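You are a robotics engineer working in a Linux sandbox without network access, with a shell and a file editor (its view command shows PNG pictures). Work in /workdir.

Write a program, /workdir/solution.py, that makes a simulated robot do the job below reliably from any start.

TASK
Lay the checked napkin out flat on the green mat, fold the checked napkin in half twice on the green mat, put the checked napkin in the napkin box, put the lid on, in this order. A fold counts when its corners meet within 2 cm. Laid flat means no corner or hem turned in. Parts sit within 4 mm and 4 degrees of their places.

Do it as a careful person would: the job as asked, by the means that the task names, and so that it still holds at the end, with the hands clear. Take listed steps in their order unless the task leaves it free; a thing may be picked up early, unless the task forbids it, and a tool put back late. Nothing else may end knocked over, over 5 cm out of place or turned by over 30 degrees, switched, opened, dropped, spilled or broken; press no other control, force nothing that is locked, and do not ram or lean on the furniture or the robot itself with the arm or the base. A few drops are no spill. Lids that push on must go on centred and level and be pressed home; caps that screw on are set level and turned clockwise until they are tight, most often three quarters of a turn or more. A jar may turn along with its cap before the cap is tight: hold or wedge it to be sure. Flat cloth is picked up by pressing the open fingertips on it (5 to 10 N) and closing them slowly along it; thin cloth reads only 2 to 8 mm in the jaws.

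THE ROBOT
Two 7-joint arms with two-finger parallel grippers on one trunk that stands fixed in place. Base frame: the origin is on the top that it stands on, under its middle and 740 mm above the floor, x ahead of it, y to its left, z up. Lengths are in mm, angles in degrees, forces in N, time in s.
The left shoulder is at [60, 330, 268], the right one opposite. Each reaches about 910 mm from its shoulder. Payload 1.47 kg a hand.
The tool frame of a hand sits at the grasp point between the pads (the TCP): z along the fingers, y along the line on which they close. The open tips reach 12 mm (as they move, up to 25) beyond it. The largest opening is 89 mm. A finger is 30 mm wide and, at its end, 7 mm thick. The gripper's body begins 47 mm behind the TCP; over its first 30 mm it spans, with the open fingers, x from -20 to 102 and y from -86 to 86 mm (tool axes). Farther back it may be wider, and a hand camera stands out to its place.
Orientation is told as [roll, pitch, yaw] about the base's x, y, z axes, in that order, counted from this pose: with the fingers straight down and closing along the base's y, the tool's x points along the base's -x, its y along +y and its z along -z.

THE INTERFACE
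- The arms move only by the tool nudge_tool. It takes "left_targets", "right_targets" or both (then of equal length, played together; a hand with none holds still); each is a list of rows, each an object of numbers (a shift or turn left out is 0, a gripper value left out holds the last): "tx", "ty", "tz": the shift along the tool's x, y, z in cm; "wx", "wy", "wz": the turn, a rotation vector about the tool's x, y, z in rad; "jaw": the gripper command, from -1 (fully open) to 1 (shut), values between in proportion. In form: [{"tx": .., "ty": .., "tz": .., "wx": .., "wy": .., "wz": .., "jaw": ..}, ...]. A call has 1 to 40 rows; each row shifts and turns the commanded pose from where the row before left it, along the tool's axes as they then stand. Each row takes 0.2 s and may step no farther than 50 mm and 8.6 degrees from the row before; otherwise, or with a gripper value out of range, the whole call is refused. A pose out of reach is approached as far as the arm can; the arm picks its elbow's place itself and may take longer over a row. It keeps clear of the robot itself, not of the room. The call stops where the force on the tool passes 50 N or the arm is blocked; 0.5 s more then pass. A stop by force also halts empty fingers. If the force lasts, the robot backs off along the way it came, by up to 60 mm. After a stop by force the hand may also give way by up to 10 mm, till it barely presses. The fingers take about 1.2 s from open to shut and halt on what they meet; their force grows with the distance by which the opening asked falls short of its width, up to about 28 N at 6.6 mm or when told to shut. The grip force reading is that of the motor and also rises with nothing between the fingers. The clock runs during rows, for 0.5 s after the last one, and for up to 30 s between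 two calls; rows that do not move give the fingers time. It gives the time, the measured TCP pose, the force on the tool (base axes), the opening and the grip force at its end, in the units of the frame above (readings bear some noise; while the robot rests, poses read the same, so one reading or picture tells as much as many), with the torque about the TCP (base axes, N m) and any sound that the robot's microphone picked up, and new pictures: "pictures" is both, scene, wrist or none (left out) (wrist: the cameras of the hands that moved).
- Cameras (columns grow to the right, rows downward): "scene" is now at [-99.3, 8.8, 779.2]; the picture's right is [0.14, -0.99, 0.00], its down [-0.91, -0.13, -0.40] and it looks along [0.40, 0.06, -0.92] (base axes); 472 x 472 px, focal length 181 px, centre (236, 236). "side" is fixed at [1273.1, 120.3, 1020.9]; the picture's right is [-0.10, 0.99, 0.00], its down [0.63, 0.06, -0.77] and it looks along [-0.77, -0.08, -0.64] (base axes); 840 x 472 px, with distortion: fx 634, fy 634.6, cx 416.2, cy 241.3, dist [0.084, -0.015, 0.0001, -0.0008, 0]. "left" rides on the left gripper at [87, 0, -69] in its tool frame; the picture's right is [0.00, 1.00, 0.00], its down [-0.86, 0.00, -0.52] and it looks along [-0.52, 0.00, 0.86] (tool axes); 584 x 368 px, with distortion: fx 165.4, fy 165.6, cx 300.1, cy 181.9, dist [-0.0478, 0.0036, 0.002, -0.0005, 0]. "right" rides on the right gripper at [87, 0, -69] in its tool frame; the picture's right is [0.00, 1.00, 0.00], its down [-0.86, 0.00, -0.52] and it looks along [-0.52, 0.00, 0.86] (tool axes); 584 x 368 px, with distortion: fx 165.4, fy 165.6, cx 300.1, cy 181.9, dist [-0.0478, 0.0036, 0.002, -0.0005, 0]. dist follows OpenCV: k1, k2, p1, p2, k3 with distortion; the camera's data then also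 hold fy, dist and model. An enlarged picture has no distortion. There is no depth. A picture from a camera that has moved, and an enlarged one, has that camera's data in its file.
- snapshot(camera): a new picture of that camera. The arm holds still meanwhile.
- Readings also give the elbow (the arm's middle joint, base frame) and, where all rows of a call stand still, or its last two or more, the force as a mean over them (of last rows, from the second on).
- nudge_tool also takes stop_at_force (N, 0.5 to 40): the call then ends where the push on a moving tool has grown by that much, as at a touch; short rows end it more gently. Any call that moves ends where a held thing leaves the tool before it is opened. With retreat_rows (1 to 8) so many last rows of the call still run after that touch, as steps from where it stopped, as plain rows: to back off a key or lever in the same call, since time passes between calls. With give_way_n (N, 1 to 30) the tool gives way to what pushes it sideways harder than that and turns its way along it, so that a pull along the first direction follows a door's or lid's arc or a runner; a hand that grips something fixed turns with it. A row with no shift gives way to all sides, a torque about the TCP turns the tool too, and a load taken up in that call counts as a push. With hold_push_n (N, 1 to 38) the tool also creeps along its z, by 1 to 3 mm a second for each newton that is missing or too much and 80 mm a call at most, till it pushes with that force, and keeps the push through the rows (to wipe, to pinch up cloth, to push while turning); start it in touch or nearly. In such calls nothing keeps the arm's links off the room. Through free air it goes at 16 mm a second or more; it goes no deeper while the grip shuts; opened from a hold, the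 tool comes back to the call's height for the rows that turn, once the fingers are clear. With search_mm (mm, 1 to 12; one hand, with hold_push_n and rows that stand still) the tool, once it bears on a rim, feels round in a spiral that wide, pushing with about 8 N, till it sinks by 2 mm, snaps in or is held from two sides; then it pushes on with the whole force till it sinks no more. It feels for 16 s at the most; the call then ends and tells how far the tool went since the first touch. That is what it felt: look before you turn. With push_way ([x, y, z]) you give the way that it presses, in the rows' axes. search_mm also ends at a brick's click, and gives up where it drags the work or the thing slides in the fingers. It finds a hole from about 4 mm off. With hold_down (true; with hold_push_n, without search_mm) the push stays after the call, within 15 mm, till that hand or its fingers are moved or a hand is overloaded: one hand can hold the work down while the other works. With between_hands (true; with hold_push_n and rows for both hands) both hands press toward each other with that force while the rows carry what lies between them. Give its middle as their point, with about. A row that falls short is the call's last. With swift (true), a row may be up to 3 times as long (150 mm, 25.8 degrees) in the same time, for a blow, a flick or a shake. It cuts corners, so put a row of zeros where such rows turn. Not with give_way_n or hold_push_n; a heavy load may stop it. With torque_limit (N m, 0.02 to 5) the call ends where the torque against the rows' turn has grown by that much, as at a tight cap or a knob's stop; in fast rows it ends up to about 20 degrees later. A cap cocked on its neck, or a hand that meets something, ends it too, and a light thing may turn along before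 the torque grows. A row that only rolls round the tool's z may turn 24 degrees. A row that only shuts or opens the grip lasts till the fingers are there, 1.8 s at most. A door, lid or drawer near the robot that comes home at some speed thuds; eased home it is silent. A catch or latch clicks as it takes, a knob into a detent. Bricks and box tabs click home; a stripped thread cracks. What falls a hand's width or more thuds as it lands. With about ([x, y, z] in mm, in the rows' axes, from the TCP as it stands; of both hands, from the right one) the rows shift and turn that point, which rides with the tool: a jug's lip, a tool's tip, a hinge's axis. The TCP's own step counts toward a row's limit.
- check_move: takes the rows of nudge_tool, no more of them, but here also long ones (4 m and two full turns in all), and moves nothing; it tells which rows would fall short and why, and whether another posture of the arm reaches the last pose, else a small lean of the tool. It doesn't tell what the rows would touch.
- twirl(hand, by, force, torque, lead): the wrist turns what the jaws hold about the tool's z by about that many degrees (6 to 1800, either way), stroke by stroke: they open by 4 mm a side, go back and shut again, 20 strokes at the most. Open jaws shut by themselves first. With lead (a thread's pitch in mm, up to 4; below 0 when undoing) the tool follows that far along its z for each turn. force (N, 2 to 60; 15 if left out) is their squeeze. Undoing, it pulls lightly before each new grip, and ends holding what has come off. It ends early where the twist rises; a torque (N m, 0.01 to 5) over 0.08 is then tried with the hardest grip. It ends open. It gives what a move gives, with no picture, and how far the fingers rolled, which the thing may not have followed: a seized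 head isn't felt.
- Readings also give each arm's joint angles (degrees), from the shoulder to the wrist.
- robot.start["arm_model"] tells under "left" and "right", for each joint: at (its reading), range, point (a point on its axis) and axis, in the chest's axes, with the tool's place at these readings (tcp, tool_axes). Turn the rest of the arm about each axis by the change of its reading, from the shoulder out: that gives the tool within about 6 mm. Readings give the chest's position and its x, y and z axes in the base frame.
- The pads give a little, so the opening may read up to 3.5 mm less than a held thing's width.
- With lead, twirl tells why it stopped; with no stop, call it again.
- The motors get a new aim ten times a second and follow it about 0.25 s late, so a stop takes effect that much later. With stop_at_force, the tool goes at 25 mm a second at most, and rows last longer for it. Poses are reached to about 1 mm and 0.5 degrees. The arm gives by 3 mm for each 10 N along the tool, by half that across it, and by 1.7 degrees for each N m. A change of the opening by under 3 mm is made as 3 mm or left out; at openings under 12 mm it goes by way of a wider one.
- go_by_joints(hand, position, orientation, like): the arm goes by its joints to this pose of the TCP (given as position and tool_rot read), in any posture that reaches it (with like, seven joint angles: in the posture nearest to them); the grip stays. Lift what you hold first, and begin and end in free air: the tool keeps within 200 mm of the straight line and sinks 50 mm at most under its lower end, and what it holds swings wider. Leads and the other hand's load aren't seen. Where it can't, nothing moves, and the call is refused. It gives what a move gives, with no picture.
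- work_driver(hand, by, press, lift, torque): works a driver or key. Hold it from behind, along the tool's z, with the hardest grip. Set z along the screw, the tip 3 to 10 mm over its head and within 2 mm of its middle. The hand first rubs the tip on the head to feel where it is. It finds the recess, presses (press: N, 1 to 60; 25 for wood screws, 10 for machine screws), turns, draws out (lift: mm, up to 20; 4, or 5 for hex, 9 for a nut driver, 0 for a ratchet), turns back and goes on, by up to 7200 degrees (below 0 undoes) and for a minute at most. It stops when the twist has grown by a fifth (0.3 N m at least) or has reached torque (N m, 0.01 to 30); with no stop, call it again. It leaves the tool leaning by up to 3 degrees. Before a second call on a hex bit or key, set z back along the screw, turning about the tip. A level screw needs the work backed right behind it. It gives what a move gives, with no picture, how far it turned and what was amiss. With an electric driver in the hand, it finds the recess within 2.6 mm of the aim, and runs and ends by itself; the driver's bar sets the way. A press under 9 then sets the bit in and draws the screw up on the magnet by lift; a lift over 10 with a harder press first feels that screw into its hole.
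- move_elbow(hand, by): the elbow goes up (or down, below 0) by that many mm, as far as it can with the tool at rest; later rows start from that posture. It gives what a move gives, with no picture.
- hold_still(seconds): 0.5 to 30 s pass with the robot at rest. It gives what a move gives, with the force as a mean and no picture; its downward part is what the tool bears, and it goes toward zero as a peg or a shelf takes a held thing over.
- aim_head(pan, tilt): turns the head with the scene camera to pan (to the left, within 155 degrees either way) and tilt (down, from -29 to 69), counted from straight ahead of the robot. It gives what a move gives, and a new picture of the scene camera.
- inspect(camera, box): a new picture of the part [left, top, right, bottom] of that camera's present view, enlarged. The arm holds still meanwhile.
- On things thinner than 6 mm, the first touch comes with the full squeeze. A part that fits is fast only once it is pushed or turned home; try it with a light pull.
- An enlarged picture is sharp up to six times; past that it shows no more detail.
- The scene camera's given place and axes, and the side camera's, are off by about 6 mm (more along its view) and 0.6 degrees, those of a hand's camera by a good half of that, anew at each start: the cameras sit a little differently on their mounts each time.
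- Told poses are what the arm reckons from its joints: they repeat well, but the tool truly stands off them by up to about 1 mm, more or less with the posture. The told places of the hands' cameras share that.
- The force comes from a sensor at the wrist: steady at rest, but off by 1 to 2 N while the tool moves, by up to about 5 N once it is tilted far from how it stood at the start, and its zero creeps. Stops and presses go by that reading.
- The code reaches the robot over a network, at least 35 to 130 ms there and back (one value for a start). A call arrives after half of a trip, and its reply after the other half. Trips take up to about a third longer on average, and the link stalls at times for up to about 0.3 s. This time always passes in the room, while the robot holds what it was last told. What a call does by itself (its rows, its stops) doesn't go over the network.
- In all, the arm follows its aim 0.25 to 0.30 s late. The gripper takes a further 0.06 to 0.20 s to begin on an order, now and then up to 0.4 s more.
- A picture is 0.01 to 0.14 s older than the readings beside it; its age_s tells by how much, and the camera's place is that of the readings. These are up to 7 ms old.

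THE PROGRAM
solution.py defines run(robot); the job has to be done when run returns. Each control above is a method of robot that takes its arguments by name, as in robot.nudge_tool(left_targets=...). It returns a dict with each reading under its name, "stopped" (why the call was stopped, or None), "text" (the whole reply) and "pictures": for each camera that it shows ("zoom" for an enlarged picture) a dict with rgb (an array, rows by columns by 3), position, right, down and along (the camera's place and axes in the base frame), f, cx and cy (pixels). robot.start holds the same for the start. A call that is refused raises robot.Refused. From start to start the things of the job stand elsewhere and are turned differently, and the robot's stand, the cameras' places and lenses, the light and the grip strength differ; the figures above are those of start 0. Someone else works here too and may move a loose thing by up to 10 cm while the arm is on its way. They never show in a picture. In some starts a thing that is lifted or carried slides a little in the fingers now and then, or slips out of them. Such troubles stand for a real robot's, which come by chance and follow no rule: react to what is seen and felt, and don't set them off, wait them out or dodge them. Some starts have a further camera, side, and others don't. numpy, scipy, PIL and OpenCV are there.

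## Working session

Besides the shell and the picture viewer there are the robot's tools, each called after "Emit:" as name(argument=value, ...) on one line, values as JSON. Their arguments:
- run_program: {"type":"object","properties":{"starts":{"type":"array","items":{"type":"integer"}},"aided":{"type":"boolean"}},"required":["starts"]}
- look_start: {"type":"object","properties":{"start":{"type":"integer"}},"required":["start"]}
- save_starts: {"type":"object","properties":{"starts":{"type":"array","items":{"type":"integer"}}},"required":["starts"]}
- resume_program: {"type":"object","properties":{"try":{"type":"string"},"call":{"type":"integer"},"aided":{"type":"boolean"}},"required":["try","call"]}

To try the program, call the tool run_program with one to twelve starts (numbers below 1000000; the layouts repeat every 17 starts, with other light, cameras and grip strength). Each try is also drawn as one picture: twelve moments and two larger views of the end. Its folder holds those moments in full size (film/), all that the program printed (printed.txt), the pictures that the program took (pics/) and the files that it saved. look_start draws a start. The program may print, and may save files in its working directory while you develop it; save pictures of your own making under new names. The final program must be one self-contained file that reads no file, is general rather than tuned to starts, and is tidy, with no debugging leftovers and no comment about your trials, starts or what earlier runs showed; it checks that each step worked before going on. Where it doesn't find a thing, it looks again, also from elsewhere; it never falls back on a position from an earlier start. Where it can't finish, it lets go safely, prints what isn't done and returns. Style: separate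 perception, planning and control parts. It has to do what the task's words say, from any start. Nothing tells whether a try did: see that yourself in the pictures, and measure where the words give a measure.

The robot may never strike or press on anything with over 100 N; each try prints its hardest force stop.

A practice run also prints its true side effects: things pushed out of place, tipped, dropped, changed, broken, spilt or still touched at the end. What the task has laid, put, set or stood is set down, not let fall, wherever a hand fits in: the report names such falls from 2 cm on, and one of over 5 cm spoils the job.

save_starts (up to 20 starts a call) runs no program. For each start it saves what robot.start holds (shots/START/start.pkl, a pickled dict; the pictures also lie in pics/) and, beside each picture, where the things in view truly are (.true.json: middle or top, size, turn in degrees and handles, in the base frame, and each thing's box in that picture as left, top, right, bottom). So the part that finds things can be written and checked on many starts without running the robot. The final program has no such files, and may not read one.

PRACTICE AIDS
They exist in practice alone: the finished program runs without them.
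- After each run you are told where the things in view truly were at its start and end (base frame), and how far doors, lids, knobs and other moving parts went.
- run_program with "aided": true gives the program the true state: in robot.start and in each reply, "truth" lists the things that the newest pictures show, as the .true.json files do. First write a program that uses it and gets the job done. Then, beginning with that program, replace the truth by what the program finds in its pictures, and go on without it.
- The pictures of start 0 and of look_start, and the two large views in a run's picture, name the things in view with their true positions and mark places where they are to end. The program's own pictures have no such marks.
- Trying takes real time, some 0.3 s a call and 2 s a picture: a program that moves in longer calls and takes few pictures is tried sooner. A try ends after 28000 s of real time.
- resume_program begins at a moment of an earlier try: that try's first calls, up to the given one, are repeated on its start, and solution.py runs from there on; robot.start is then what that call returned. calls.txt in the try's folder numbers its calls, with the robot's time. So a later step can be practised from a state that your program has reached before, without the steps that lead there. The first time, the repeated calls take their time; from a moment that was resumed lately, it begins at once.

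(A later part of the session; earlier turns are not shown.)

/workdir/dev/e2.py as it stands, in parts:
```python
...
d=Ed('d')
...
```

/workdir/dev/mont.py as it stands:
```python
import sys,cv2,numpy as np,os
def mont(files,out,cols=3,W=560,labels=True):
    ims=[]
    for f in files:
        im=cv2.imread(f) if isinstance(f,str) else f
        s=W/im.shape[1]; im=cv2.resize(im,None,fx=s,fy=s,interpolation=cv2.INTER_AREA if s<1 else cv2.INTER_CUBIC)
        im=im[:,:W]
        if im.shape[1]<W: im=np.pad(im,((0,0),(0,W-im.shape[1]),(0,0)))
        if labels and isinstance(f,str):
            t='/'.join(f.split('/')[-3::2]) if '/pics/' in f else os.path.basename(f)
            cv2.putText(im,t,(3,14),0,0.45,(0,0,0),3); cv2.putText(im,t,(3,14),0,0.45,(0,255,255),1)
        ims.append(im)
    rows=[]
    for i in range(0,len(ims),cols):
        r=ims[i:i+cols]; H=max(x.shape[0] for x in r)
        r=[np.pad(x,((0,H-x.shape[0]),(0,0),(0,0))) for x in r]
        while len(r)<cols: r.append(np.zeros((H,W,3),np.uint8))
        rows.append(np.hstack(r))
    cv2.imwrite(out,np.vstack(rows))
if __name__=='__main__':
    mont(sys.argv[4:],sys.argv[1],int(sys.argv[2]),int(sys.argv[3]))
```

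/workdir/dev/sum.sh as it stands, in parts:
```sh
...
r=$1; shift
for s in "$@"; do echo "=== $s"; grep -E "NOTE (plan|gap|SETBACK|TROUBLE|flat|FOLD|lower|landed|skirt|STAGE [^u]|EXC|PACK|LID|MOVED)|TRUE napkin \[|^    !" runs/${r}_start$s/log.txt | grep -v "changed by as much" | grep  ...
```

Emit:
run_program(starts=[0,1,2,3,4,5,6,7,8,9,10,12], aided=true)

```text
start 0: the program ran to its end; ended at 324 s after 174 calls; force stops 0; side effects: none; picture: runs/028_start0/film.png
truly, at the start (base frame, mm): checked napkin middle [336.0, -126.0, 21.0], its own corners [[425.0, -151.0, 1.0], [345.0, -53.0, 2.0], [364.0, -71.0, 24.0], [273.0, -226.0, 24.0]], 20% lying open; green mat top [265.0, -100.0, 0.0], turned 90.0 degrees; napkin box top [253.0, 158.0, 4.0], turned -163.0 degrees; napkin box middle [253.0, 158.0, 20.0], turned -163.0 degrees; bow lid middle [307.0, -322.0, 22.0], turned -24.0 degrees
truly, at the end (base frame, mm): checked napkin middle [399.0, 18.0, 5.0], its own corners [[424.0, 229.0, 8.0], [331.0, 8.0, 1.0], [420.0, -201.0, 9.0], [282.0, 27.0, 19.0]], 43% lying open; green mat top [265.0, -100.0, 0.0], turned 90.0 degrees; napkin box top [305.0, 364.0, 4.0], turned 180.0 degrees; napkin box middle [305.0, 364.0, 20.0], turned 180.0 degrees; bow lid middle [311.0, -406.0, 22.0], turned -2.0 degrees

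start 1: the program ran to its end; ended at 406 s after 230 calls; force stops 0; side effects: none; picture: runs/028_start1/film.png
truly, at the start (base frame, mm): checked napkin middle [405.0, -17.0, 20.0], its own corners [[493.0, -36.0, 1.0], [412.0, 34.0, 1.0], [434.0, 27.0, 42.0], [357.0, -143.0, 26.0]], 23% lying open; green mat top [365.0, 0.0, 0.0], turned 90.0 degrees; napkin box top [404.0, 256.0, 4.0], turned -71.0 degrees; napkin box middle [404.0, 256.0, 20.0], turned -71.0 degrees; bow lid middle [346.0, -241.0, 22.0], turned 1.0 degrees
truly, at the end (base frame, mm): checked napkin middle [418.0, 385.0, 9.0], its own corners [[497.0, 335.0, 13.0], [461.0, 343.0, 10.0], [499.0, 294.0, 10.0], [485.0, 363.0, 27.0]], 28% lying open; green mat top [365.0, 0.0, 0.0], turned 90.0 degrees; napkin box top [414.0, 385.0, 4.0], turned -90.0 degrees; napkin box middle [414.0, 385.0, 20.0], turned -90.0 degrees; bow lid middle [341.0, -385.0, 22.0], turned 0.0 degrees; teal t-shirt middle [216.0, -600.0, 36.0], its own corners (two of the hem, then the upper outer ends) [[214.0, -521.0, 5.0], [220.0, -594.0, 5.0], [116.0, -647.0, 5.0], [294.0, -548.0, 5.0]], the middle of its top edge [190.0, -684.0, 9.0], 21% lying open; washing tub middle [207.0, -597.0, 35.0], turned 178.0 degrees

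start 2: the program ran to its end; ended at 419 s after 242 calls; force stops 0; side effects: tee tub was pushed out of place; picture: runs/028_start2/film.png
truly, at the start (base frame, mm): checked napkin middle [410.0, 13.0, 20.0], its own corners [[490.0, -5.0, 9.0], [449.0, 87.0, 1.0], [453.0, 63.0, 6.0], [338.0, -107.0, 23.0]], 23% lying open; green mat top [365.0, 50.0, 0.0], turned 90.0 degrees; napkin box top [456.0, 231.0, 4.0], turned 88.0 degrees; napkin box middle [456.0, 231.0, 20.0], turned 88.0 degrees; bow lid middle [358.0, -209.0, 22.0], turned 138.0 degrees
truly, at the end (base frame, mm): checked napkin middle [479.0, 402.0, 20.0], its own corners [[488.0, 395.0, 7.0], [468.0, 449.0, 4.0], [363.0, 389.0, 5.0], [451.0, 446.0, 5.0]], 25% lying open; green mat top [365.0, 50.0, 0.0], turned 90.0 degrees; napkin box top [461.0, 385.0, 4.0], turned 90.0 degrees; napkin box middle [461.0, 385.0, 20.0], turned 90.0 degrees; bow lid middle [439.0, -385.0, 22.0], turned -180.0 degrees; teal t-shirt middle [231.0, -576.0, 36.0], its own corners (two of the hem, then the upper outer ends) [[250.0, -499.0, 5.0], [237.0, -571.0, 5.0], [123.0, -595.0, 5.0], [321.0, -545.0, 5.0]], the middle of its top edge [185.0, -650.0, 9.0], 21% lying open; washing tub middle [222.0, -571.0, 35.0], turned 163.0 degrees

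start 3: the program ran to its end; ended at 321 s after 179 calls; force stops 0; side effects: none; picture: runs/028_start3/film.png
truly, at the start (base frame, mm): checked napkin middle [316.0, 19.0, 19.0], its own corners [[391.0, -25.0, 1.0], [338.0, 65.0, 1.0], [356.0, 58.0, 36.0], [243.0, -88.0, 6.0]], 22% lying open; green mat top [315.0, 0.0, 0.0], turned 90.0 degrees; napkin box top [345.0, 248.0, 4.0], turned -158.0 degrees; napkin box middle [345.0, 248.0, 20.0], turned -158.0 degrees; bow lid middle [368.0, -260.0, 22.0], turned -38.0 degrees
truly, at the end (base frame, mm): checked napkin middle [393.0, -37.0, 5.0], its own corners [[271.0, -204.0, 1.0], [451.0, -163.0, 1.0], [497.0, 65.0, 1.0], [248.0, 93.0, 7.0]], 69% lying open; green mat top [315.0, 0.0, 0.0], turned 90.0 degrees; napkin box top [340.0, 385.0, 4.0], turned -180.0 degrees; napkin box middle [340.0, 385.0, 20.0], turned -180.0 degrees; bow lid middle [364.0, -385.0, 22.0], turned 0.0 degrees

start 4: the program ran to its end; ended at 320 s after 182 calls; force stops 0; side effects: none; picture: runs/028_start4/film.png
truly, at the start (base frame, mm): checked napkin middle [270.0, 39.0, 20.0], its own corners [[358.0, 31.0, 5.0], [271.0, 86.0, 1.0], [282.0, 94.0, 1.0], [211.0, -85.0, 1.0]], 21% lying open; green mat top [265.0, 50.0, 0.0], turned 90.0 degrees; napkin box top [288.0, 306.0, 4.0], turned -10.0 degrees; napkin box middle [288.0, 306.0, 20.0], turned -10.0 degrees; bow lid middle [280.0, -213.0, 22.0], turned -101.0 degrees
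truly, at the end (base frame, mm): checked napkin middle [295.0, -11.0, 2.0], its own corners [[444.0, 151.0, 1.0], [138.0, 127.0, 1.0], [150.0, -175.0, 1.0], [452.0, -151.0, 2.0]], 96% lying open; green mat top [265.0, 50.0, 0.0], turned 90.0 degrees; napkin box top [317.0, 385.0, 4.0], turned 0.0 degrees; napkin box middle [317.0, 385.0, 20.0], turned 0.0 degrees; bow lid middle [366.0, -384.0, 22.0], turned -89.0 degrees
Traceback (most recent call last):
  File "solution.py", line 1872, in run
    try: (experiment if 'experiment' in globals() else _run)(DEV.wrap(robot))
         ~~~~~~~~~~~~~~~~~~~~~~~~~~~~~~~~~~~~~~~~~~~~~~~~~~~^^^^^^^^^^^^^^^^^
  File "solution.py", line 1938, in experiment
    lay=job.approach(plan_fold(holds,job.mat,(0,180) if m1=='Z' else (55,-55,125,-125),NAPKIN-BITE))
  File "solution.py", line 1597, in approach
    raise Setback('the napkin is out of reach')
<run_path>.Setback: the napkin is out of reach

start 5: the program ran to its end; ended at 393 s after 228 calls; force stops 0; side effects: none; picture: runs/028_start5/film.png
truly, at the start (base frame, mm): checked napkin middle [448.0, -49.0, 23.0], its own corners [[507.0, -119.0, 2.0], [511.0, 0.0, 1.0], [505.0, -35.0, 13.0], [332.0, -116.0, 1.0]], 21% lying open; green mat top [365.0, -50.0, 0.0], turned 90.0 degrees; napkin box top [398.0, 225.0, 4.0], turned 141.0 degrees; napkin box middle [398.0, 225.0, 20.0], turned 141.0 degrees; bow lid middle [436.0, -314.0, 22.0], turned -29.0 degrees
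truly, at the end (base frame, mm): checked napkin middle [442.0, 335.0, 22.0], its own corners [[425.0, 445.0, 6.0], [467.0, 344.0, 5.0], [513.0, 220.0, 1.0], [553.0, 292.0, 19.0]], 31% lying open; green mat top [365.0, -50.0, 0.0], turned 90.0 degrees; napkin box top [393.0, 384.0, 4.0], turned 180.0 degrees; napkin box middle [393.0, 384.0, 20.0], turned 180.0 degrees; bow lid middle [439.0, -385.0, 22.0], turned -1.0 degrees; teal t-shirt middle [219.0, -623.0, 36.0], its own corners (two of the hem, then the upper outer ends) [[215.0, -544.0, 5.0], [223.0, -616.0, 5.0], [121.0, -672.0, 5.0], [296.0, -568.0, 5.0]], the middle of its top edge [196.0, -707.0, 9.0], 20% lying open; washing tub middle [210.0, -620.0, 35.0], turned 180.0 degrees

start 6: the program ran to its end; ended at 389 s after 219 calls; force stops 0; side effects: none; picture: runs/028_start6/film.png
truly, at the start (base frame, mm): checked napkin middle [474.0, -90.0, 19.0], its own corners [[555.0, -121.0, 1.0], [481.0, -41.0, 1.0], [477.0, -62.0, 49.0], [447.0, -227.0, 1.0]], 23% lying open; green mat top [415.0, -150.0, 0.0], turned 90.0 degrees; napkin box top [416.0, 122.0, 4.0], turned -102.0 degrees; napkin box middle [416.0, 122.0, 20.0], turned -102.0 degrees; bow lid middle [394.0, -446.0, 22.0], turned 91.0 degrees
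truly, at the end (base frame, mm): checked napkin middle [422.0, 307.0, 13.0], its own corners [[373.0, 187.0, 1.0], [362.0, 218.0, 30.0], [368.0, 271.0, 16.0], [503.0, 309.0, 5.0]], 31% lying open; green mat top [415.0, -150.0, 0.0], turned 90.0 degrees; napkin box top [412.0, 316.0, 4.0], turned -90.0 degrees; napkin box middle [412.0, 316.0, 20.0], turned -90.0 degrees; bow lid middle [394.0, -446.0, 22.0], turned 91.0 degrees; teal t-shirt middle [269.0, -723.0, 36.0], its own corners (two of the hem, then the upper outer ends) [[265.0, -644.0, 5.0], [273.0, -716.0, 5.0], [171.0, -772.0, 5.0], [346.0, -668.0, 5.0]], the middle of its top edge [246.0, -807.0, 9.0], 20% lying open; washing tub middle [260.0, -720.0, 35.0], turned 180.0 degrees

start 7: the program ran to its end; ended at 454 s after 258 calls; force stops 0; side effects: none; picture: runs/028_start7/film.png
truly, at the start (base frame, mm): checked napkin middle [375.0, -5.0, 21.0], its own corners [[469.0, -28.0, 4.0], [386.0, 41.0, 1.0], [404.0, 44.0, 28.0], [352.0, -124.0, 5.0]], 22% lying open; green mat top [415.0, 0.0, 0.0], turned 90.0 degrees; napkin box top [516.0, 263.0, 4.0], turned -10.0 degrees; napkin box middle [516.0, 263.0, 20.0], turned -10.0 degrees; bow lid middle [467.0, -303.0, 22.0], turned 89.0 degrees
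truly, at the end (base frame, mm): checked napkin middle [518.0, 374.0, 13.0], its own corners [[477.0, 359.0, 28.0], [578.0, 368.0, 5.0], [470.0, 284.0, 1.0], [454.0, 295.0, 26.0]], 30% lying open; green mat top [415.0, 0.0, 0.0], turned 90.0 degrees; napkin box top [511.0, 386.0, 4.0], turned 0.0 degrees; napkin box middle [511.0, 386.0, 20.0], turned 0.0 degrees; bow lid middle [465.0, -385.0, 22.0], turned 91.0 degrees; teal t-shirt middle [265.0, -595.0, 36.0], its own corners (two of the hem, then the upper outer ends) [[267.0, -515.0, 5.0], [269.0, -588.0, 5.0], [162.0, -635.0, 5.0], [346.0, -546.0, 5.0]], the middle of its top edge [235.0, -676.0, 9.0], 21% lying open; washing tub middle [255.0, -591.0, 35.0], turned 175.0 degrees

start 8: the program ran to its end; ended at 283 s after 160 calls; force stops 0; side effects: gift napkin is still touched; picture: runs/028_start8/film.png
truly, at the start (base frame, mm): checked napkin middle [383.0, -50.0, 22.0], its own corners [[463.0, -90.0, 1.0], [407.0, 15.0, 1.0], [423.0, -12.0, 23.0], [300.0, -149.0, 12.0]], 18% lying open; green mat top [315.0, -50.0, 0.0], turned 90.0 degrees; napkin box top [309.0, 169.0, 4.0], turned -151.0 degrees; napkin box middle [309.0, 169.0, 20.0], turned -151.0 degrees; bow lid middle [294.0, -331.0, 22.0], turned 148.0 degrees
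truly, at the end (base frame, mm): checked napkin middle [459.0, -9.0, 3.0], its own corners [[540.0, 142.0, 4.0], [534.0, 146.0, 3.0], [515.0, -159.0, 15.0], [518.0, -170.0, 1.0]], 48% lying open; green mat top [315.0, -50.0, 0.0], turned 90.0 degrees; napkin box top [313.0, 384.0, 4.0], turned -180.0 degrees; napkin box middle [313.0, 384.0, 20.0], turned -180.0 degrees; bow lid middle [312.0, -385.0, 22.0], turned -179.0 degrees; teal t-shirt middle [169.0, -623.0, 36.0], its own corners (two of the hem, then the upper outer ends) [[165.0, -544.0, 5.0], [173.0, -616.0, 5.0], [71.0, -672.0, 5.0], [246.0, -568.0, 5.0]], the middle of its top edge [146.0, -707.0, 9.0], 20% lying open; washing tub middle [160.0, -620.0, 35.0], turned 180.0 degrees
 1872, in run
    try: (experiment if 'experiment' in globals() else _run)(DEV.wrap(robot))
         ~~~~~~~~~~~~~~~~~~~~~~~~~~~~~~~~~~~~~~~~~~~~~~~~~~~^^^^^^^^^^^^^^^^^
  File "solution.py", line 1948, in experiment
    cloth,toward=do_fold(job,lay,m2[1],r2,'f2',1.6)
                 ~~~~~~~^^^^^^^^^^^^^^^^^^^^^^^^^^^
  File "solution.py", line 1895, in do_fold
    a.pinch(g) if thick is None else a.scoop(g,thick)
                                     ~~~~~~~^^^^^^^^^
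  File "solution.py", line 1342, in scoop
    raise Setback('the fingers are empty')
<run_path>.Setback: the fingers are empty

start 9: the program ran to its end; ended at 349 s after 197 calls; force stops 0; side effects: none; picture: runs/028_start9/film.png
truly, at the start (base frame, mm): checked napkin middle [324.0, -57.0, 23.0], its own corners [[401.0, -113.0, 1.0], [350.0, -38.0, 0.0], [375.0, -25.0, 16.0], [212.0, -136.0, 1.0]], 21% lying open; green mat top [315.0, -50.0, 0.0], turned 90.0 degrees; napkin box top [337.0, 121.0, 4.0], turned 168.0 degrees; napkin box middle [337.0, 121.0, 20.0], turned 168.0 degrees; bow lid middle [318.0, -288.0, 22.0], turned 57.0 degrees
truly, at the end (base frame, mm): checked napkin middle [317.0, 360.0, 21.0], its own corners [[328.0, 378.0, 5.0], [318.0, 345.0, 6.0], [308.0, 270.0, 37.0], [301.0, 205.0, 1.0]], 34% lying open; green mat top [315.0, -50.0, 0.0], turned 90.0 degrees; napkin box top [339.0, 385.0, 4.0], turned -180.0 degrees; napkin box middle [339.0, 385.0, 20.0], turned -180.0 degrees; bow lid middle [312.0, -384.0, 22.0], turned 90.0 degrees; teal t-shirt middle [169.0, -623.0, 36.0], its own corners (two of the hem, then the upper outer ends) [[165.0, -544.0, 5.0], [173.0, -616.0, 5.0], [71.0, -672.0, 5.0], [246.0, -568.0, 5.0]], the middle of its top edge [146.0, -707.0, 9.0], 20% lying open; washing tub middle [160.0, -620.0, 35.0], turned 180.0 degrees

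start 10: the program ran to its end; ended at 429 s after 235 calls; force stops 0; side effects: none; picture: runs/028_start10/film.png
truly, at the start (base frame, mm): checked napkin middle [415.0, -133.0, 20.0], its own corners [[498.0, -146.0, 2.0], [456.0, -63.0, 1.0], [414.0, -92.0, 47.0], [358.0, -230.0, 25.0]], 25% lying open; green mat top [415.0, -100.0, 0.0], turned 90.0 degrees; napkin box top [378.0, 108.0, 4.0], turned 133.0 degrees; napkin box middle [378.0, 108.0, 20.0], turned 133.0 degrees; bow lid middle [363.0, -360.0, 22.0], turned 57.0 degrees
truly, at the end (base frame, mm): checked napkin middle [384.0, 368.0, 14.0], its own corners [[467.0, 338.0, 15.0], [443.0, 256.0, 44.0], [432.0, 270.0, 18.0], [432.0, 374.0, 7.0]], 26% lying open; green mat top [415.0, -100.0, 0.0], turned 90.0 degrees; napkin box top [388.0, 364.0, 4.0], turned 90.0 degrees; napkin box middle [388.0, 364.0, 20.0], turned 90.0 degrees; bow lid middle [363.0, -405.0, 22.0], turned 90.0 degrees; teal t-shirt middle [269.0, -673.0, 36.0], its own corners (two of the hem, then the upper outer ends) [[265.0, -594.0, 5.0], [273.0, -666.0, 5.0], [171.0, -722.0, 5.0], [346.0, -618.0, 5.0]], the middle of its top edge [246.0, -757.0, 9.0], 20% lying open; washing tub middle [260.0, -670.0, 35.0], turned 180.0 degrees

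start 12: the program ran to its end; ended at 313 s after 173 calls; force stops 0; side effects: none; picture: runs/028_start12/film.png
truly, at the start (base frame, mm): checked napkin middle [239.0, -25.0, 19.0], its own corners [[325.0, -36.0, 7.0], [257.0, 25.0, 1.0], [266.0, 30.0, 20.0], [156.0, -124.0, 1.0]], 21% lying open; green mat top [265.0, -50.0, 0.0], turned 90.0 degrees; napkin box top [312.0, 223.0, 4.0], turned 57.0 degrees; napkin box middle [312.0, 223.0, 20.0], turned 57.0 degrees; bow lid middle [390.0, -433.0, 22.0], turned -173.0 degrees
truly, at the end (base frame, mm): checked napkin middle [315.0, 5.0, 2.0], its own corners [[158.0, -144.0, 3.0], [169.0, 160.0, 1.0], [473.0, 160.0, 1.0], [467.0, -155.0, 5.0]], 97% lying open; green mat top [265.0, -50.0, 0.0], turned 90.0 degrees; napkin box top [316.0, 384.0, 4.0], turned 90.0 degrees; napkin box middle [316.0, 384.0, 20.0], turned 90.0 degrees; bow lid middle [391.0, -433.0, 22.0], turned 180.0 degrees
Traceback (most recent call last):
  File "solution.py", line 1872, in run
    try: (experiment if 'experiment' in globals() else _run)(DEV.wrap(robot))
         ~~~~~~~~~~~~~~~~~~~~~~~~~~~~~~~~~~~~~~~~~~~~~~~~~~~^^^^^^^^^^^^^^^^^
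  File "solution.py", line 1938, in experiment
    lay=job.approach(plan_fold(holds,job.mat,(0,180) if m1=='Z' else (55,-55,125,-125),NAPKIN-BITE))
  File "solution.py", line 1597, in approach
    raise Setback('the napkin is out of reach')
<run_path>.Setback: the napkin is out of reach
```

```bash
cd /workdir; for s in 1 2 5 6 7 8 9 10; do echo "== $s"; grep -E "NOTE (VARIANT|REL|RESULT|SETB|EXC)" runs/028_start$s/log.txt | sed 's/  NOTE //; s/, /,/g' | cut -c1-130; done; for s in 0 1 2 3 4 5 6 7 8 9 10 12; do echo "$s: $(grep -E 'NOTE plan' runs/028_start$s/log.txt | awk '{printf "%s ", $3}')"; done
```

```text
== 1
VARIANT 1 (45,'Z','press','1Z','fall')
SETBACK the cloth has slipped from the fingers
REL f1 before [[-16,146,3],[-13,-151,5],[287,-150,1],[289,165,1]]
REL f1 hanging [[-80,147,302],[-75,-152,304],[-77,-137,18],[-74,175,28]]
REL f1 turn [[190,148,134],[194,-149,135],[2,-137,13],[4,173,12]]
REL f1 landed [[24,149,8],[14,-149,7],[-1,-155,13],[-16,155,13]]
REL f1 released [[22,147,6],[6,-150,5],[-5,-154,12],[-18,156,11]]
REL f1 end [[22,147,6],[6,-150,5],[-5,-154,12],[-18,156,11]]
RESULT f1 Z press [14,41,298,302,307,310] top 23.0
REL f2 before [[-25,-78,11],[-14,-39,6],[282,-72,5],[285,-84,12]]
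REL f2 hanging [[-109,-68,304],[-89,-37,296],[-73,-83,4],[-73,-93,7]]
REL f2 turn [[180,-78,140],[191,-40,131],[-22,-96,10],[-37,-85,1]]
REL f2 landed [[9,-79,9],[11,-39,9],[-11,-87,9],[-28,-74,1]]
REL f2 released [[1,-76,8],[7,-39,10],[-22,-80,8],[-38,-67,1]]
REL f2 end [[1,-76,8],[7,-39,10],[-22,-80,8],[-38,-67,1]]
RESULT f2 Z fall [22,23,38,41,50,54] top 29.0
SETBACK the napkin does not lie folded in the box
RESULT packed [34,36,37,41,62,72] top 37.0
== 2
VARIANT 2 (17,'Z','fall','1C','fall')
REL f1 before [[-12,151,1],[-9,-155,6],[296,155,3],[301,-159,1]]
REL f1 hanging [[-71,152,302],[-70,-154,316],[-86,154,16],[-63,-151,4]]
REL f1 turn [[201,152,132],[200,-154,148],[-15,158,9],[-27,-151,3]]
REL f1 landed [[12,152,3],[12,-154,20],[-4,155,6],[-12,-156,5]]
REL f1 released [[6,152,2],[-3,-160,7],[-4,155,5],[-14,-156,4]]
REL f1 end [[6,152,2],[-3,-160,7],[-4,155,5],[-14,-156,4]]
RESULT f1 Z fall [11,12,309,312,312,315] top 15.0
REL f2 before [[-27,66,7],[-24,78,4],[285,70,2],[288,81,5]]
REL f2 landed [[55,-28,20],[148,-123,1],[-6,-71,4],[-3,-82,3]]
REL f2 released [[58,-18,6],[148,-125,1],[-5,-72,5],[-3,-82,4]]
REL f2 end [[58,-18,6],[148,-125,1],[-5,-72,5],[-3,-82,4]]
RESULT f2 C fall [10,83,88,141,157,163] top 29.0
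SETBACK the napkin does not lie folded in the box
RESULT packed [17,58,63,105,121,125] top 57.0
== 5
VARIANT 5 (45,'O','press','2Z','fall')
SETBACK the grip on the lid failed
REL f1 before [[-13,-148,11],[-10,151,1],[285,-156,14],[297,156,1]]
REL f1 hanging [[-82,-144,313],[-76,146,311],[-59,-160,18],[-78,144,19]]
REL f1 turn [[186,-142,145],[195,147,142],[-2,-160,1],[-7,152,9]]
REL f1 landed [[8,-141,17],[13,143,15],[-14,-153,1],[-2,157,9]]
REL f1 released [[-1,-144,9],[7,145,2],[-21,-153,1],[-4,157,9]]
REL f1 end [[-1,-144,9],[7,145,2],[-21,-153,1],[-4,157,9]]
RESULT f1 O press [18,23,289,299,301,310] top 14.0
REL f2 before [[-22,-77,9],[-11,-66,2],[279,-61,9],[288,-81,1]]
REL f2 hanging [[-71,-76,308],[-71,-60,303],[-46,-47,5],[-42,-70,1]]
REL f2 turn [[200,-77,140],[200,-61,135],[24,-51,6],[20,-78,1]]
REL f2 landed [[12,-74,14],[12,-58,9],[0,-65,1],[-3,-92,1]]
REL f2 released [[-2,-73,16],[0,-58,8],[-14,-66,5],[-19,-92,1]]
REL f2 end [[-2,-73,16],[0,-58,8],[-14,-66,5],[-19,-92,1]]
RESULT f2 Z fall [16,17,18,27,30,40] top 17.0
SETBACK the napkin does not lie folded in the box
RESULT packed [84,101,109,132,200,242] top 60.0
== 6
VARIANT 6 (30,'Z','fall','1Z','fall')
REL f1 before [[-12,-151,2],[-9,153,10],[289,-152,12],[294,158,1]]
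REL f1 hanging [[-70,-154,302],[-70,154,313],[-42,-152,17],[-77,148,4]]
REL f1 turn [[200,-152,133],[202,154,144],[-10,-158,1],[-16,150,13]]
REL f1 landed [[12,-153,4],[8,153,16],[-10,-154,1],[1,155,13]]
REL f1 released [[5,-154,5],[-5,154,13],[-10,-155,1],[-10,154,12]]
REL f1 end [[5,-154,5],[-5,154,13],[-10,-155,1],[-10,154,12]]
RESULT f1 Z fall [5,16,308,308,309,309] top 17.0
REL f2 before [[-24,77,1],[-22,62,5],[285,88,12],[285,83,13]]
REL f2 hanging [[-24,-64,117],[-80,69,306],[-3,51,11],[-36,53,11]]
REL f2 turn [[82,-100,1],[202,69,136],[24,54,1],[16,51,2]]
REL f2 landed [[48,-79,1],[-2,70,13],[4,75,1],[-5,73,2]]
REL f2 released [[44,-80,1],[-5,70,13],[1,75,1],[-7,72,2]]
REL f2 end [[44,-80,1],[-5,70,13],[1,75,1],[-7,72,2]]
RESULT f2 Z fall [9,11,14,158,160,161] top 25.0
SETBACK the napkin does not lie folded in the box
RESULT packed [44,55,85,141,170,178] top 47.0
== 7
VARIANT 7 (30,'Z','press','1Z','press')
REL f1 before [[-10,155,2],[-2,-141,20],[237,-142,1],[242,155,1]]
REL f1 hanging [[-74,154,303],[-69,-140,321],[-82,-151,25],[-73,150,19]]
REL f1 turn [[195,154,133],[201,-138,151],[-13,-160,5],[-13,149,1]]
REL f1 landed [[17,154,5],[22,-138,23],[-10,-152,2],[-2,154,1]]
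REL f1 released [[15,156,3],[14,-138,22],[-13,-156,1],[-4,156,3]]
REL f1 end [[15,156,3],[14,-138,22],[-13,-156,1],[-4,156,3]]
RESULT f1 Z press [19,39,294,295,312,312] top 22.0
REL f2 before [[-25,77,1],[-5,51,22],[287,86,3],[287,67,3]]
REL f2 hanging [[-22,-36,83],[-60,54,293],[-11,84,3],[-52,69,1]]
REL f2 turn [[55,-56,5],[225,41,113],[-10,84,1],[-34,69,7]]
REL f2 landed [[59,-58,5],[30,50,29],[11,85,3],[-24,63,7]]
REL f2 released [[55,-56,6],[31,51,28],[3,86,4],[-34,58,7]]
REL f2 end [[55,-56,6],[31,51,28],[3,86,4],[-34,58,7]]
RESULT f2 Z press [46,51,69,112,145,151] top 29.0
SETBACK the napkin does not lie folded in the box
RESULT packed [32,68,80,104,137,145] top 53.0
== 8
VARIANT 8 (17,'C','fall','1Z','fall')
REL f1 before [[-23,153,7],[-22,-154,1],[285,-164,2],[289,150,5]]
REL f1 landed [[12,-153,17],[13,155,4],[-2,164,1],[-4,-150,5]]
REL f1 released [[0,-154,3],[9,152,15],[-2,164,1],[-5,-150,4]]
REL f1 end [[0,-154,3],[9,152,15],[-2,164,1],[-5,-150,4]]
RESULT f1 C fall [6,21,303,307,314,318] top 15.0
REL f2 before [[-22,-73,1],[-11,-63,15],[292,-72,4],[296,-67,3]]
EXCEPTION Traceback (most recent call last):
== 9
VARIANT 9 (45,'C','press','1Z','press')
REL f1 before [[-27,-148,1],[-23,143,17],[274,-163,2],[282,148,6]]
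REL f1 landed [[28,148,8],[36,-144,19],[3,162,2],[-7,-147,7]]
REL f1 released [[9,151,15],[-1,-148,11],[3,163,1],[-10,-148,3]]
REL f1 end [[9,151,15],[-1,-148,11],[3,163,1],[-10,-148,3]]
RESULT f1 C press [12,19,299,299,311,311] top 16.0
REL f2 before [[-17,67,11],[-17,76,3],[282,56,15],[294,62,1]]
REL f2 hanging [[-114,17,310],[-58,-82,86],[-131,21,13],[-15,122,1]]
REL f2 turn [[158,11,145],[112,-25,1],[-57,-28,22],[-22,117,1]]
REL f2 landed [[44,44,19],[134,-15,1],[-34,26,11],[11,147,1]]
REL f2 released [[28,47,21],[118,-16,1],[-52,20,14],[0,150,1]]
REL f2 end [[28,47,21],[118,-16,1],[-52,20,14],[0,150,1]]
RESULT f2 Z press [85,109,112,141,174,204] top 43.0
SETBACK the napkin does not lie folded in the box
RESULT packed [34,75,82,114,141,175] top 57.0
== 10
VARIANT 10 (45,'Z','press','1Z','press')
REL f1 before [[-14,-151,1],[13,123,1],[237,-92,2],[263,184,2]]
REL f1 hanging [[-74,-150,302],[-68,123,293],[-64,-122,26],[-74,180,48]]
REL f1 turn [[194,-147,132],[202,127,123],[9,-123,13],[31,182,12]]
REL f1 landed [[13,-146,4],[30,126,1],[3,-154,7],[-23,151,12]]
REL f1 released [[12,-149,2],[20,123,1],[4,-155,2],[-33,152,13]]
REL f1 end [[12,-149,2],[20,123,1],[4,-155,2],[-33,152,13]]
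RESULT f1 Z press [9,61,272,278,304,309] top 20.0
REL f2 before [[-25,-72,13],[13,-26,1],[279,-86,2],[283,-94,2]]
REL f2 hanging [[-124,-36,298],[-68,-25,273],[-63,-82,4],[-63,-93,1]]
REL f2 turn [[232,-38,102],[178,-32,100],[-20,-96,11],[-43,-94,1]]
REL f2 landed [[18,-70,23],[60,-24,6],[-15,-75,6],[-43,-64,1]]
REL f2 released [[11,-73,18],[54,-25,7],[-28,-77,7],[-55,-66,1]]
REL f2 end [[11,-73,18],[54,-25,7],[-28,-77,7],[-55,-66,1]]
RESULT f2 Z press [30,41,66,69,98,118] top 44.0
SETBACK the napkin does not lie folded in the box
RESULT packed [32,51,77,90,105,124] top 45.0
0: heap tip loose loose loose tip loose 
1: tip loose loose tip loose loose hem hem hem hem 
2: tip loose loose loose hem sweep sweep hem hem hem hem 
3: heap tip loose tip loose tip loose loose 
4: heap loose hem sweep sweep hem sweep sweep hem 
5: heap tip tip loose loose hem hem hem hem 
6: heap tip loose loose hem sweep sweep hem hem hem hem 
7: tip loose loose hem sweep sweep hem sweep sweep hem hem hem hem 
8: heap tip loose loose hem hem hem 
9: heap tip loose loose hem hem hem hem 
10: heap tip loose loose hem sweep sweep hem hem hem hem 
12: heap tip loose loose hem sweep sweep hem 
```

```bash
cd /workdir; ls runs/028_start2/ | tr '\n' ' '; python3 dev/mont.py v/m.png 4 450 runs/028_start2/peek_*f1turn_l* runs/028_start2/peek_*f1landed* runs/028_start2/peek_*f1released* $(ls runs/028_start2/top_* | tail -2 | head -1) runs/028_start5/peek_*f2turn_l* runs/028_start5/peek_*f2landed* runs/028_start5/peek_*f2released* $(ls runs/028_start5/top_* | tail -1) runs/028_start8/peek_*f1landed* runs/028_start8/peek_*f1released* $(ls runs/028_start8/top_* | tail -1) runs/028_start5/peek_*packed*
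```

```text
calls.txt film film.png log.txt peek_0196_f1hang_l.png peek_0198_f1turn_l.png peek_0199_f1turn_r.png peek_0201_f1landed_l.png peek_0203_f1released_l.png peek_0216_f2landed_l.png peek_0218_f2released_l.png peek_0234_hanging_l.png peek_0235_hanging_r.png peek_0242_packed.png pics printed.txt solution.py state_0087.pkl state_0100.pkl state_0113.pkl state_0126.pkl state_0139.pkl state_0153.pkl state_0170.pkl state_0187.pkl state_0206.pkl state_0221.pkl state_0242.pkl top_01.png top_02.png top_03.png top_04.png top_05.png top_06.png top_07.png top_08.png top_09.png top_10.png top_11.png turn_f1_left.pkl turn_f1_right.pkl 
```

View /workdir/v/m.png

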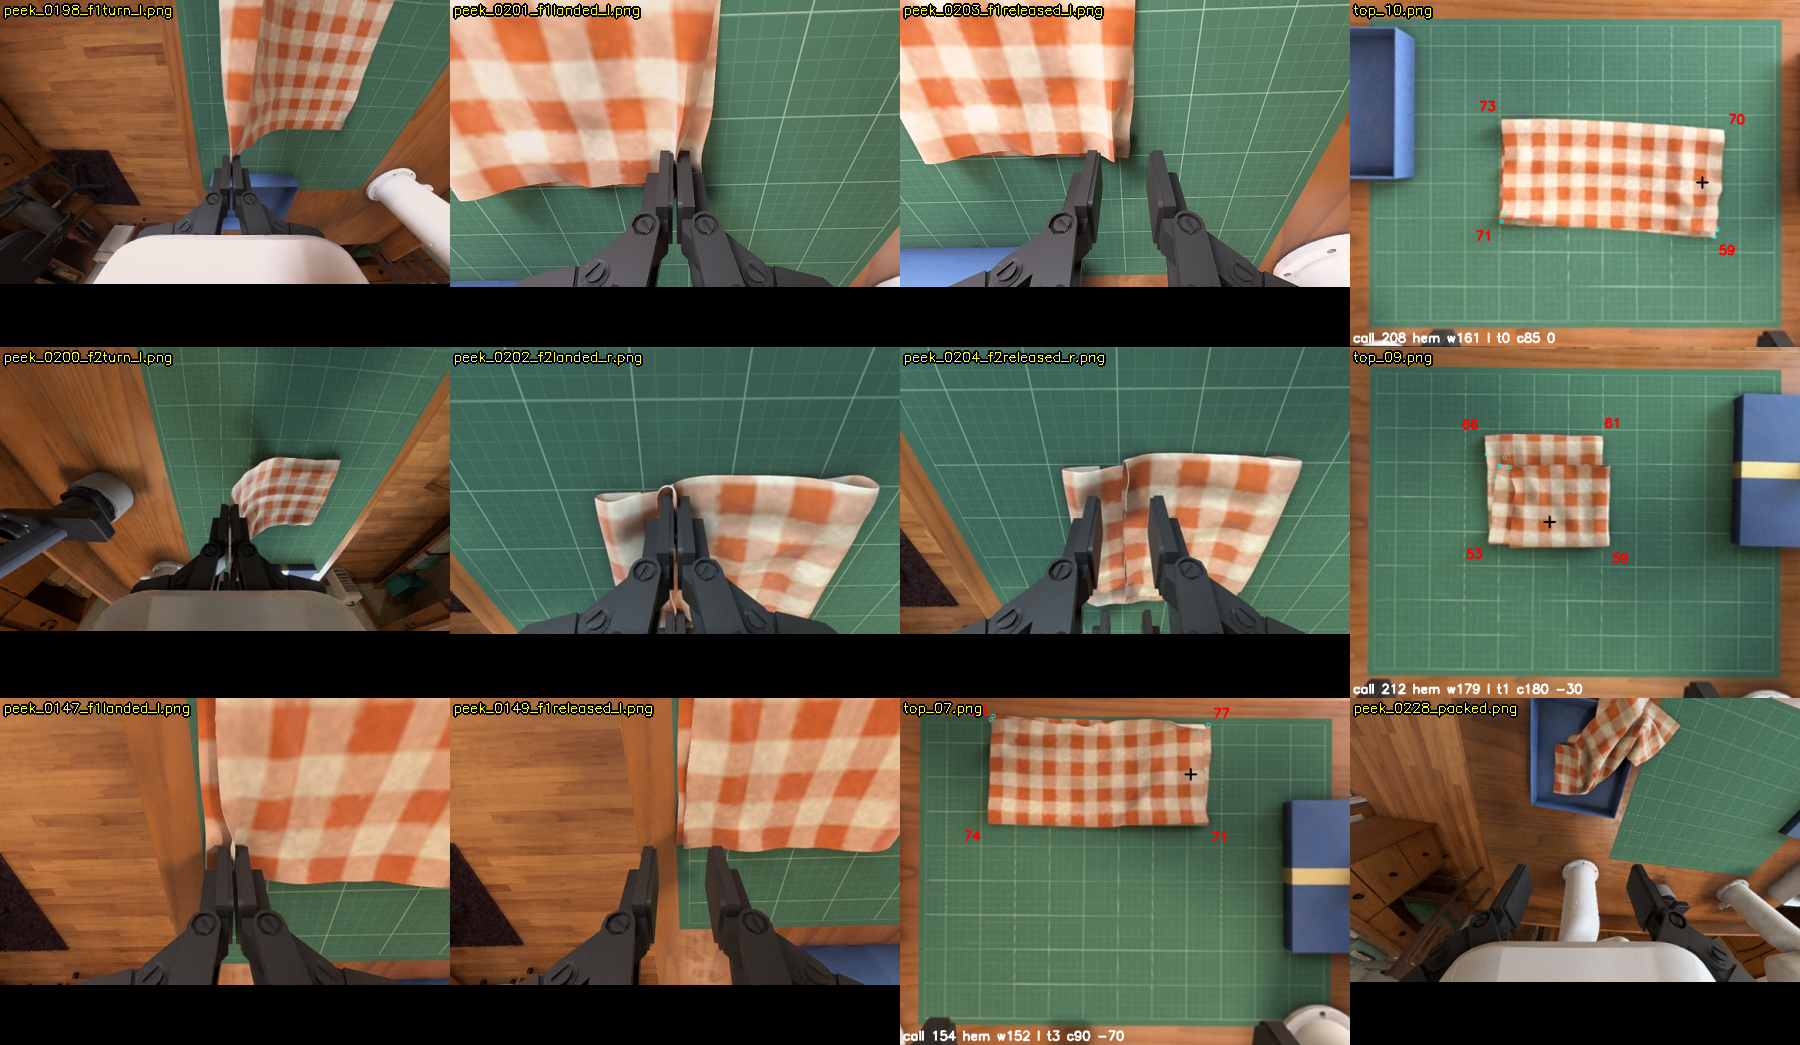

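```bash
cd /workdir; cat > dev/t28.py <<'E'
import re,sys,glob
for f in sorted(glob.glob(f'/workdir/runs/{sys.argv[1]}_start*/log.txt')):
    last=None
    for l in open(f):
        m=re.findall(r'([lr]):\[([^\]]*)\].*? o([\d.]+) g',l)
        if m: last=[(h,o) for h,p,o in m]
        if 'REL' in l and ('landed' in l or 'hanging' in l): print(f.split('/')[-2][4:],last,l[11:90].strip().replace(', ',','))
E
python3 dev/t28.py 028; python3 dev/mont.py v/m.png 4 450 runs/028_start5/peek_*hanging* runs/028_start5/film/*{09,10,11}* runs/028_start8/film/*11* 2>&1 | tail -1; ls runs/028_start5/film | tr '\n' ' '; tail -22 runs/028_start8/log.txt | cut -c1-200 | head -12
```

```text
start1 [('l', '2.1'), ('r', '3.6')] f1 hanging [[-80,147,302],[-75,-152,304],[-77,-137,18],[-74,175,28]]
start1 [('l', '2.1'), ('r', '3.2')] f1 landed [[24,149,8],[14,-149,7],[-1,-155,13],[-16,155,13]]
start1 [('l', '2.1')] f2 hanging [[-109,-68,304],[-89,-37,296],[-73,-83,4],[-73,-93,7]]
start1 [('l', '2.5')] f2 landed [[9,-79,9],[11,-39,9],[-11,-87,9],[-28,-74,1]]
start10 [('l', '2.0'), ('r', '2.0')] f1 hanging [[-74,-150,302],[-68,123,293],[-64,-122,26],[-74,180,48]]
start10 [('l', '2.0'), ('r', '2.0')] f1 landed [[13,-146,4],[30,126,1],[3,-154,7],[-23,151,12]]
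start10 [('l', '1.6')] f2 hanging [[-124,-36,298],[-68,-25,273],[-63,-82,4],[-63,-93,1]]
start10 [('l', '2.0')] f2 landed [[18,-70,23],[60,-24,6],[-15,-75,6],[-43,-64,1]]
start2 [('l', '2.0'), ('r', '1.6')] f1 hanging [[-71,152,302],[-70,-154,316],[-86,154,16],[-63,-151,4]]
start2 [('l', '2.0'), ('r', '1.6')] f1 landed [[12,152,3],[12,-154,20],[-4,155,6],[-12,-156,5]]
start2 [('l', '2.0')] f2 landed [[55,-28,20],[148,-123,1],[-6,-71,4],[-3,-82,3]]
start5 [('l', '1.6'), ('r', '1.9')] f1 hanging [[-82,-144,313],[-76,146,311],[-59,-160,18],[-78,144,19]]
start5 [('l', '1.6'), ('r', '1.9')] f1 landed [[8,-141,17],[13,143,15],[-14,-153,1],[-2,157,9]]
start5 [('l', '1.6'), ('r', '1.6')] f2 hanging [[-71,-76,308],[-71,-60,303],[-46,-47,5],[-42,-70,1]]
start5 [('l', '1.6'), ('r', '1.6')] f2 landed [[12,-74,14],[12,-58,9],[0,-65,1],[-3,-92,1]]
start6 [('l', '1.6'), ('r', '1.9')] f1 hanging [[-70,-154,302],[-70,154,313],[-42,-152,17],[-77,148,4]]
start6 [('l', '1.6'), ('r', '1.9')] f1 landed [[12,-153,4],[8,153,16],[-10,-154,1],[1,155,13]]
start6 [('r', '1.9')] f2 hanging [[-24,-64,117],[-80,69,306],[-3,51,11],[-36,53,11]]
start6 [('r', '1.9')] f2 landed [[48,-79,1],[-2,70,13],[4,75,1],[-5,73,2]]
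start7 [('l', '2.0'), ('r', '2.0')] f1 hanging [[-74,154,303],[-69,-140,321],[-82,-151,25],[-73,150,19]]
start7 [('l', '2.0'), ('r', '2.0')] f1 landed [[17,154,5],[22,-138,23],[-10,-152,2],[-2,154,1]]
start7 [('l', '2.0')] f2 hanging [[-22,-36,83],[-60,54,293],[-11,84,3],[-52,69,1]]
start7 [('l', '3.2')] f2 landed [[59,-58,5],[30,50,29],[11,85,3],[-24,63,7]]
start8 [('l', '1.7'), ('r', '2.1')] f1 landed [[12,-153,17],[13,155,4],[-2,164,1],[-4,-150,5]]
start9 [('l', '1.9'), ('r', '1.9')] f1 landed [[28,148,8],[36,-144,19],[3,162,2],[-7,-147,7]]
start9 [('l', '1.9')] f2 hanging [[-114,17,310],[-58,-82,86],[-131,21,13],[-15,122,1]]
start9 [('l', '1.9')] f2 landed [[44,44,19],[134,-15,1],[-34,26,11],[11,147,1]]
00_0s.png 01_11s.png 02_30s.png 03_54s.png 04_72s.png 05_96s.png 06_126s.png 07_171s.png 08_208s.png 09_266s.png 10_313s.png 11_393s.png   NOTE REL f2 before [[-22, -73, 1], [-11, -63, 15], [292, -72, 4], [296, -67, 3]]
[155 924s c275.1] nudge 5  l:[ 453.9 -169.4   30.2] [ -4.6  -0.1 177.3] F[0.5, -0.7, -0.4] M[0.1, 0.09, -0.01] o38.4 g0 j[10, -12, 56]
[156 928s c276.1] nudge 2 {'hold_push_n': 8} l:[ 453.7 -169.    25.7] [ -4.4  -0.1 177.2] F[-0.9, 0.0, 3.0] M[0.01, 0.04, -0.02] o38.4 g0 j[10, -12, 56]
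[157 934s c277.1] nudge 2 {'hold_push_n': 8} l:[ 453.8 -170.7   25.2] [ -4.1   0.  177.2] F[-1.1, -1.1, 5.4] M[-0.05, 0.1, 0.0] o38.9 g0 j[10, -12, 56]
[158 939s c278.1] nudge 2 {'hold_push_n': 8} l:[ 453.8 -171.2   24.8] [ -3.9   0.  177.2] F[-1.3, -1.5, 6.9] M[-0.09, 0.12, 0.01] o38.9 g1 j[10, -12, 56]
  NOTE sink {'left': np.float64(-3.8475365383141593)}
[159 964s c282.1] nudge 17  l:[ 454.6 -153.9   24.9] [-12.4   0.3 177.5] F[-0.1, -2.6, 7.1] M[0.11, 0.08, 0.0] o0.0 g28 j[7, -15, 58]
[160 970s c282.9] nudge 1  l:[ 453.8 -150.7   34.9] [-12.8   0.1 177.6] F[0.1, -0.8, -0.1] M[0.1, 0.04, -0.02] o0.0 g23 j[7, -14, 58]
  NOTE EXCEPTION Traceback (most recent call last):
  File "solution.py", line 1872, in run
    try: (experiment if 'experiment' in globals() else _run)(DEV.wrap(robot))
         ~~~~~~~~~~~~~~~~~~~~~~~~~~~~~~~~~~~~~~~~~~~~~~~~~~~^^^^^^^^^^^^^^^^^
```

```bash
cd /workdir; python3 dev/mont.py v/m.png 6 325 runs/028_start2/top_0[4-9].png runs/028_start8/top_0[3-6].png runs/028_start4/top_0[2-6].png runs/028_start12/top_0[4-6].png runs/028_start6/top_0[4-9].png; for s in 2 8 4 12 6; do echo == $s; grep -E "NOTE (flat|plan hem)|TRUE napkin" runs/028_start$s/log.txt | sed 's/  NOTE //; s/  TRUE napkin/ T/; s/, /,/g' | awk '/plan hem/{p=1} p' | grep -B1 -A1 "flat" | grep -v '^--' | cut -c1-130 | head -14; done
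```

```text
== 2
 T [[228,123,1],[259,-180,1],[543,-157,4],[530,143,1]] open 0.92 top 14.0 d [305,285,300,303,421,422]
flat? [310.6 312.7 300.  306.4] stray 13.9 short [ 2.9 12.9  5.3  5.6] skew 18.1 share 1.0
 T [[229,124,1],[256,-181,1],[544,-157,4],[531,142,1]] open 0.92 top 13.0 d [306,289,299,303,422,424]
flat? [311.9 311.3 301.5 310. ] stray 14.1 short [ 1.8  9.8  4.7 11.5] skew 25.4 share 1.01
plan hem w308 lr t-4 c180 -368
== 8
 T [[537,142,5],[225,154,7],[217,-153,1],[523,-172,2]] open 0.96 top 14.0 d [312,307,307,314,435,442]
flat? [319.3 319.8 309.9 311.5] stray 8.0 short [4.8 6.5 1.5 0.6] skew 15.3 share 1.05
plan hem w315 lr t0 c-2 0
== 4
 T [[426,-154,1],[450,149,1],[141,167,5],[140,-134,8]] open 0.96 top 10.0 d [304,310,301,287,429,420]
flat? [315.  312.  313.1 320.2] stray 8.2 short [11.7  9.8  5.2  1.5] skew 4.0 share 1.05
 T [[426,-154,1],[447,153,1],[143,165,4],[151,-142,10]] open 0.95 top 13.0 d [308,304,307,275,426,418]
flat? [304.1 315.7 311.8 318.5] stray 8.2 short [ 8.4 11.6  4.7  3.2] skew 11.3 share 1.03
plan hem w308 lr t93 c180 -368
 T [[474,148,1],[172,144,1],[195,-151,1],[454,-154,10]] open 0.91 top 13.0 d [302,296,259,303,409,410]
flat? [293.3 318.3 298.8 316.1] stray 13.7 short [1.8 8.5 5.  3.3] skew 3.0 share 1.0
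 T [[473,152,1],[178,147,1],[198,-150,1],[453,-155,9]] open 0.91 top 13.0 d [295,298,255,308,408,409]
flat? [289.  318.3 301.1 317.3] stray 6.7 short [1.3 6.2 3.8 3.4] skew 2.0 share 1.0
plan hem w308 rl t3 c0 -328
== 12
 T [[168,-118,1],[183,185,1],[463,182,1],[466,-124,1]] open 0.89 top 15.0 d [303,280,306,298,421,419]
flat? [296.2 320.3 285.4 313.9] stray 8.4 short [1.2 3.1 3.7 6.8] skew 13.0 share 0.98
 T [[166,-118,1],[181,190,1],[453,185,1],[471,-121,1]] open 0.9 top 13.0 d [308,272,307,305,417,425]
flat? [300.3 320.3 283.  315.5] stray 7.1 short [1.  6.3 3.6 4.7] skew 21.0 share 0.98
plan hem w308 lr t1 c180 -368
== 6
 T [[583,113,1],[279,105,7],[278,-198,10],[576,-180,22]] open 0.94 top 22.0 d [304,303,299,294,436,412]
flat? [315.9 315.4 313.2 307.3] stray 9.6 short [1.1 7.8 5.4 7. ] skew 25.9 share 1.03
 T [[583,117,1],[279,82,4],[306,-225,8],[607,-192,12]] open 0.95 top 13.0 d [306,308,303,310,440,427]
flat? [320.6 308.8 314.4 308. ] stray 6.9 short [1.  5.8 4.  6.4] skew 29.5 share 1.04
plan hem w308 lr t-5 c180 -368
 T [[562,79,1],[259,82,10],[248,-222,2],[549,-231,12]] open 0.94 top 13.0 d [303,304,301,310,435,427]
flat? [308.1 315.8 318.4 312.9] stray 7.2 short [3.9 1.6 9.6 0.3] skew 17.3 share 1.04
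plan hem w313 lr t2 c0 -70
```

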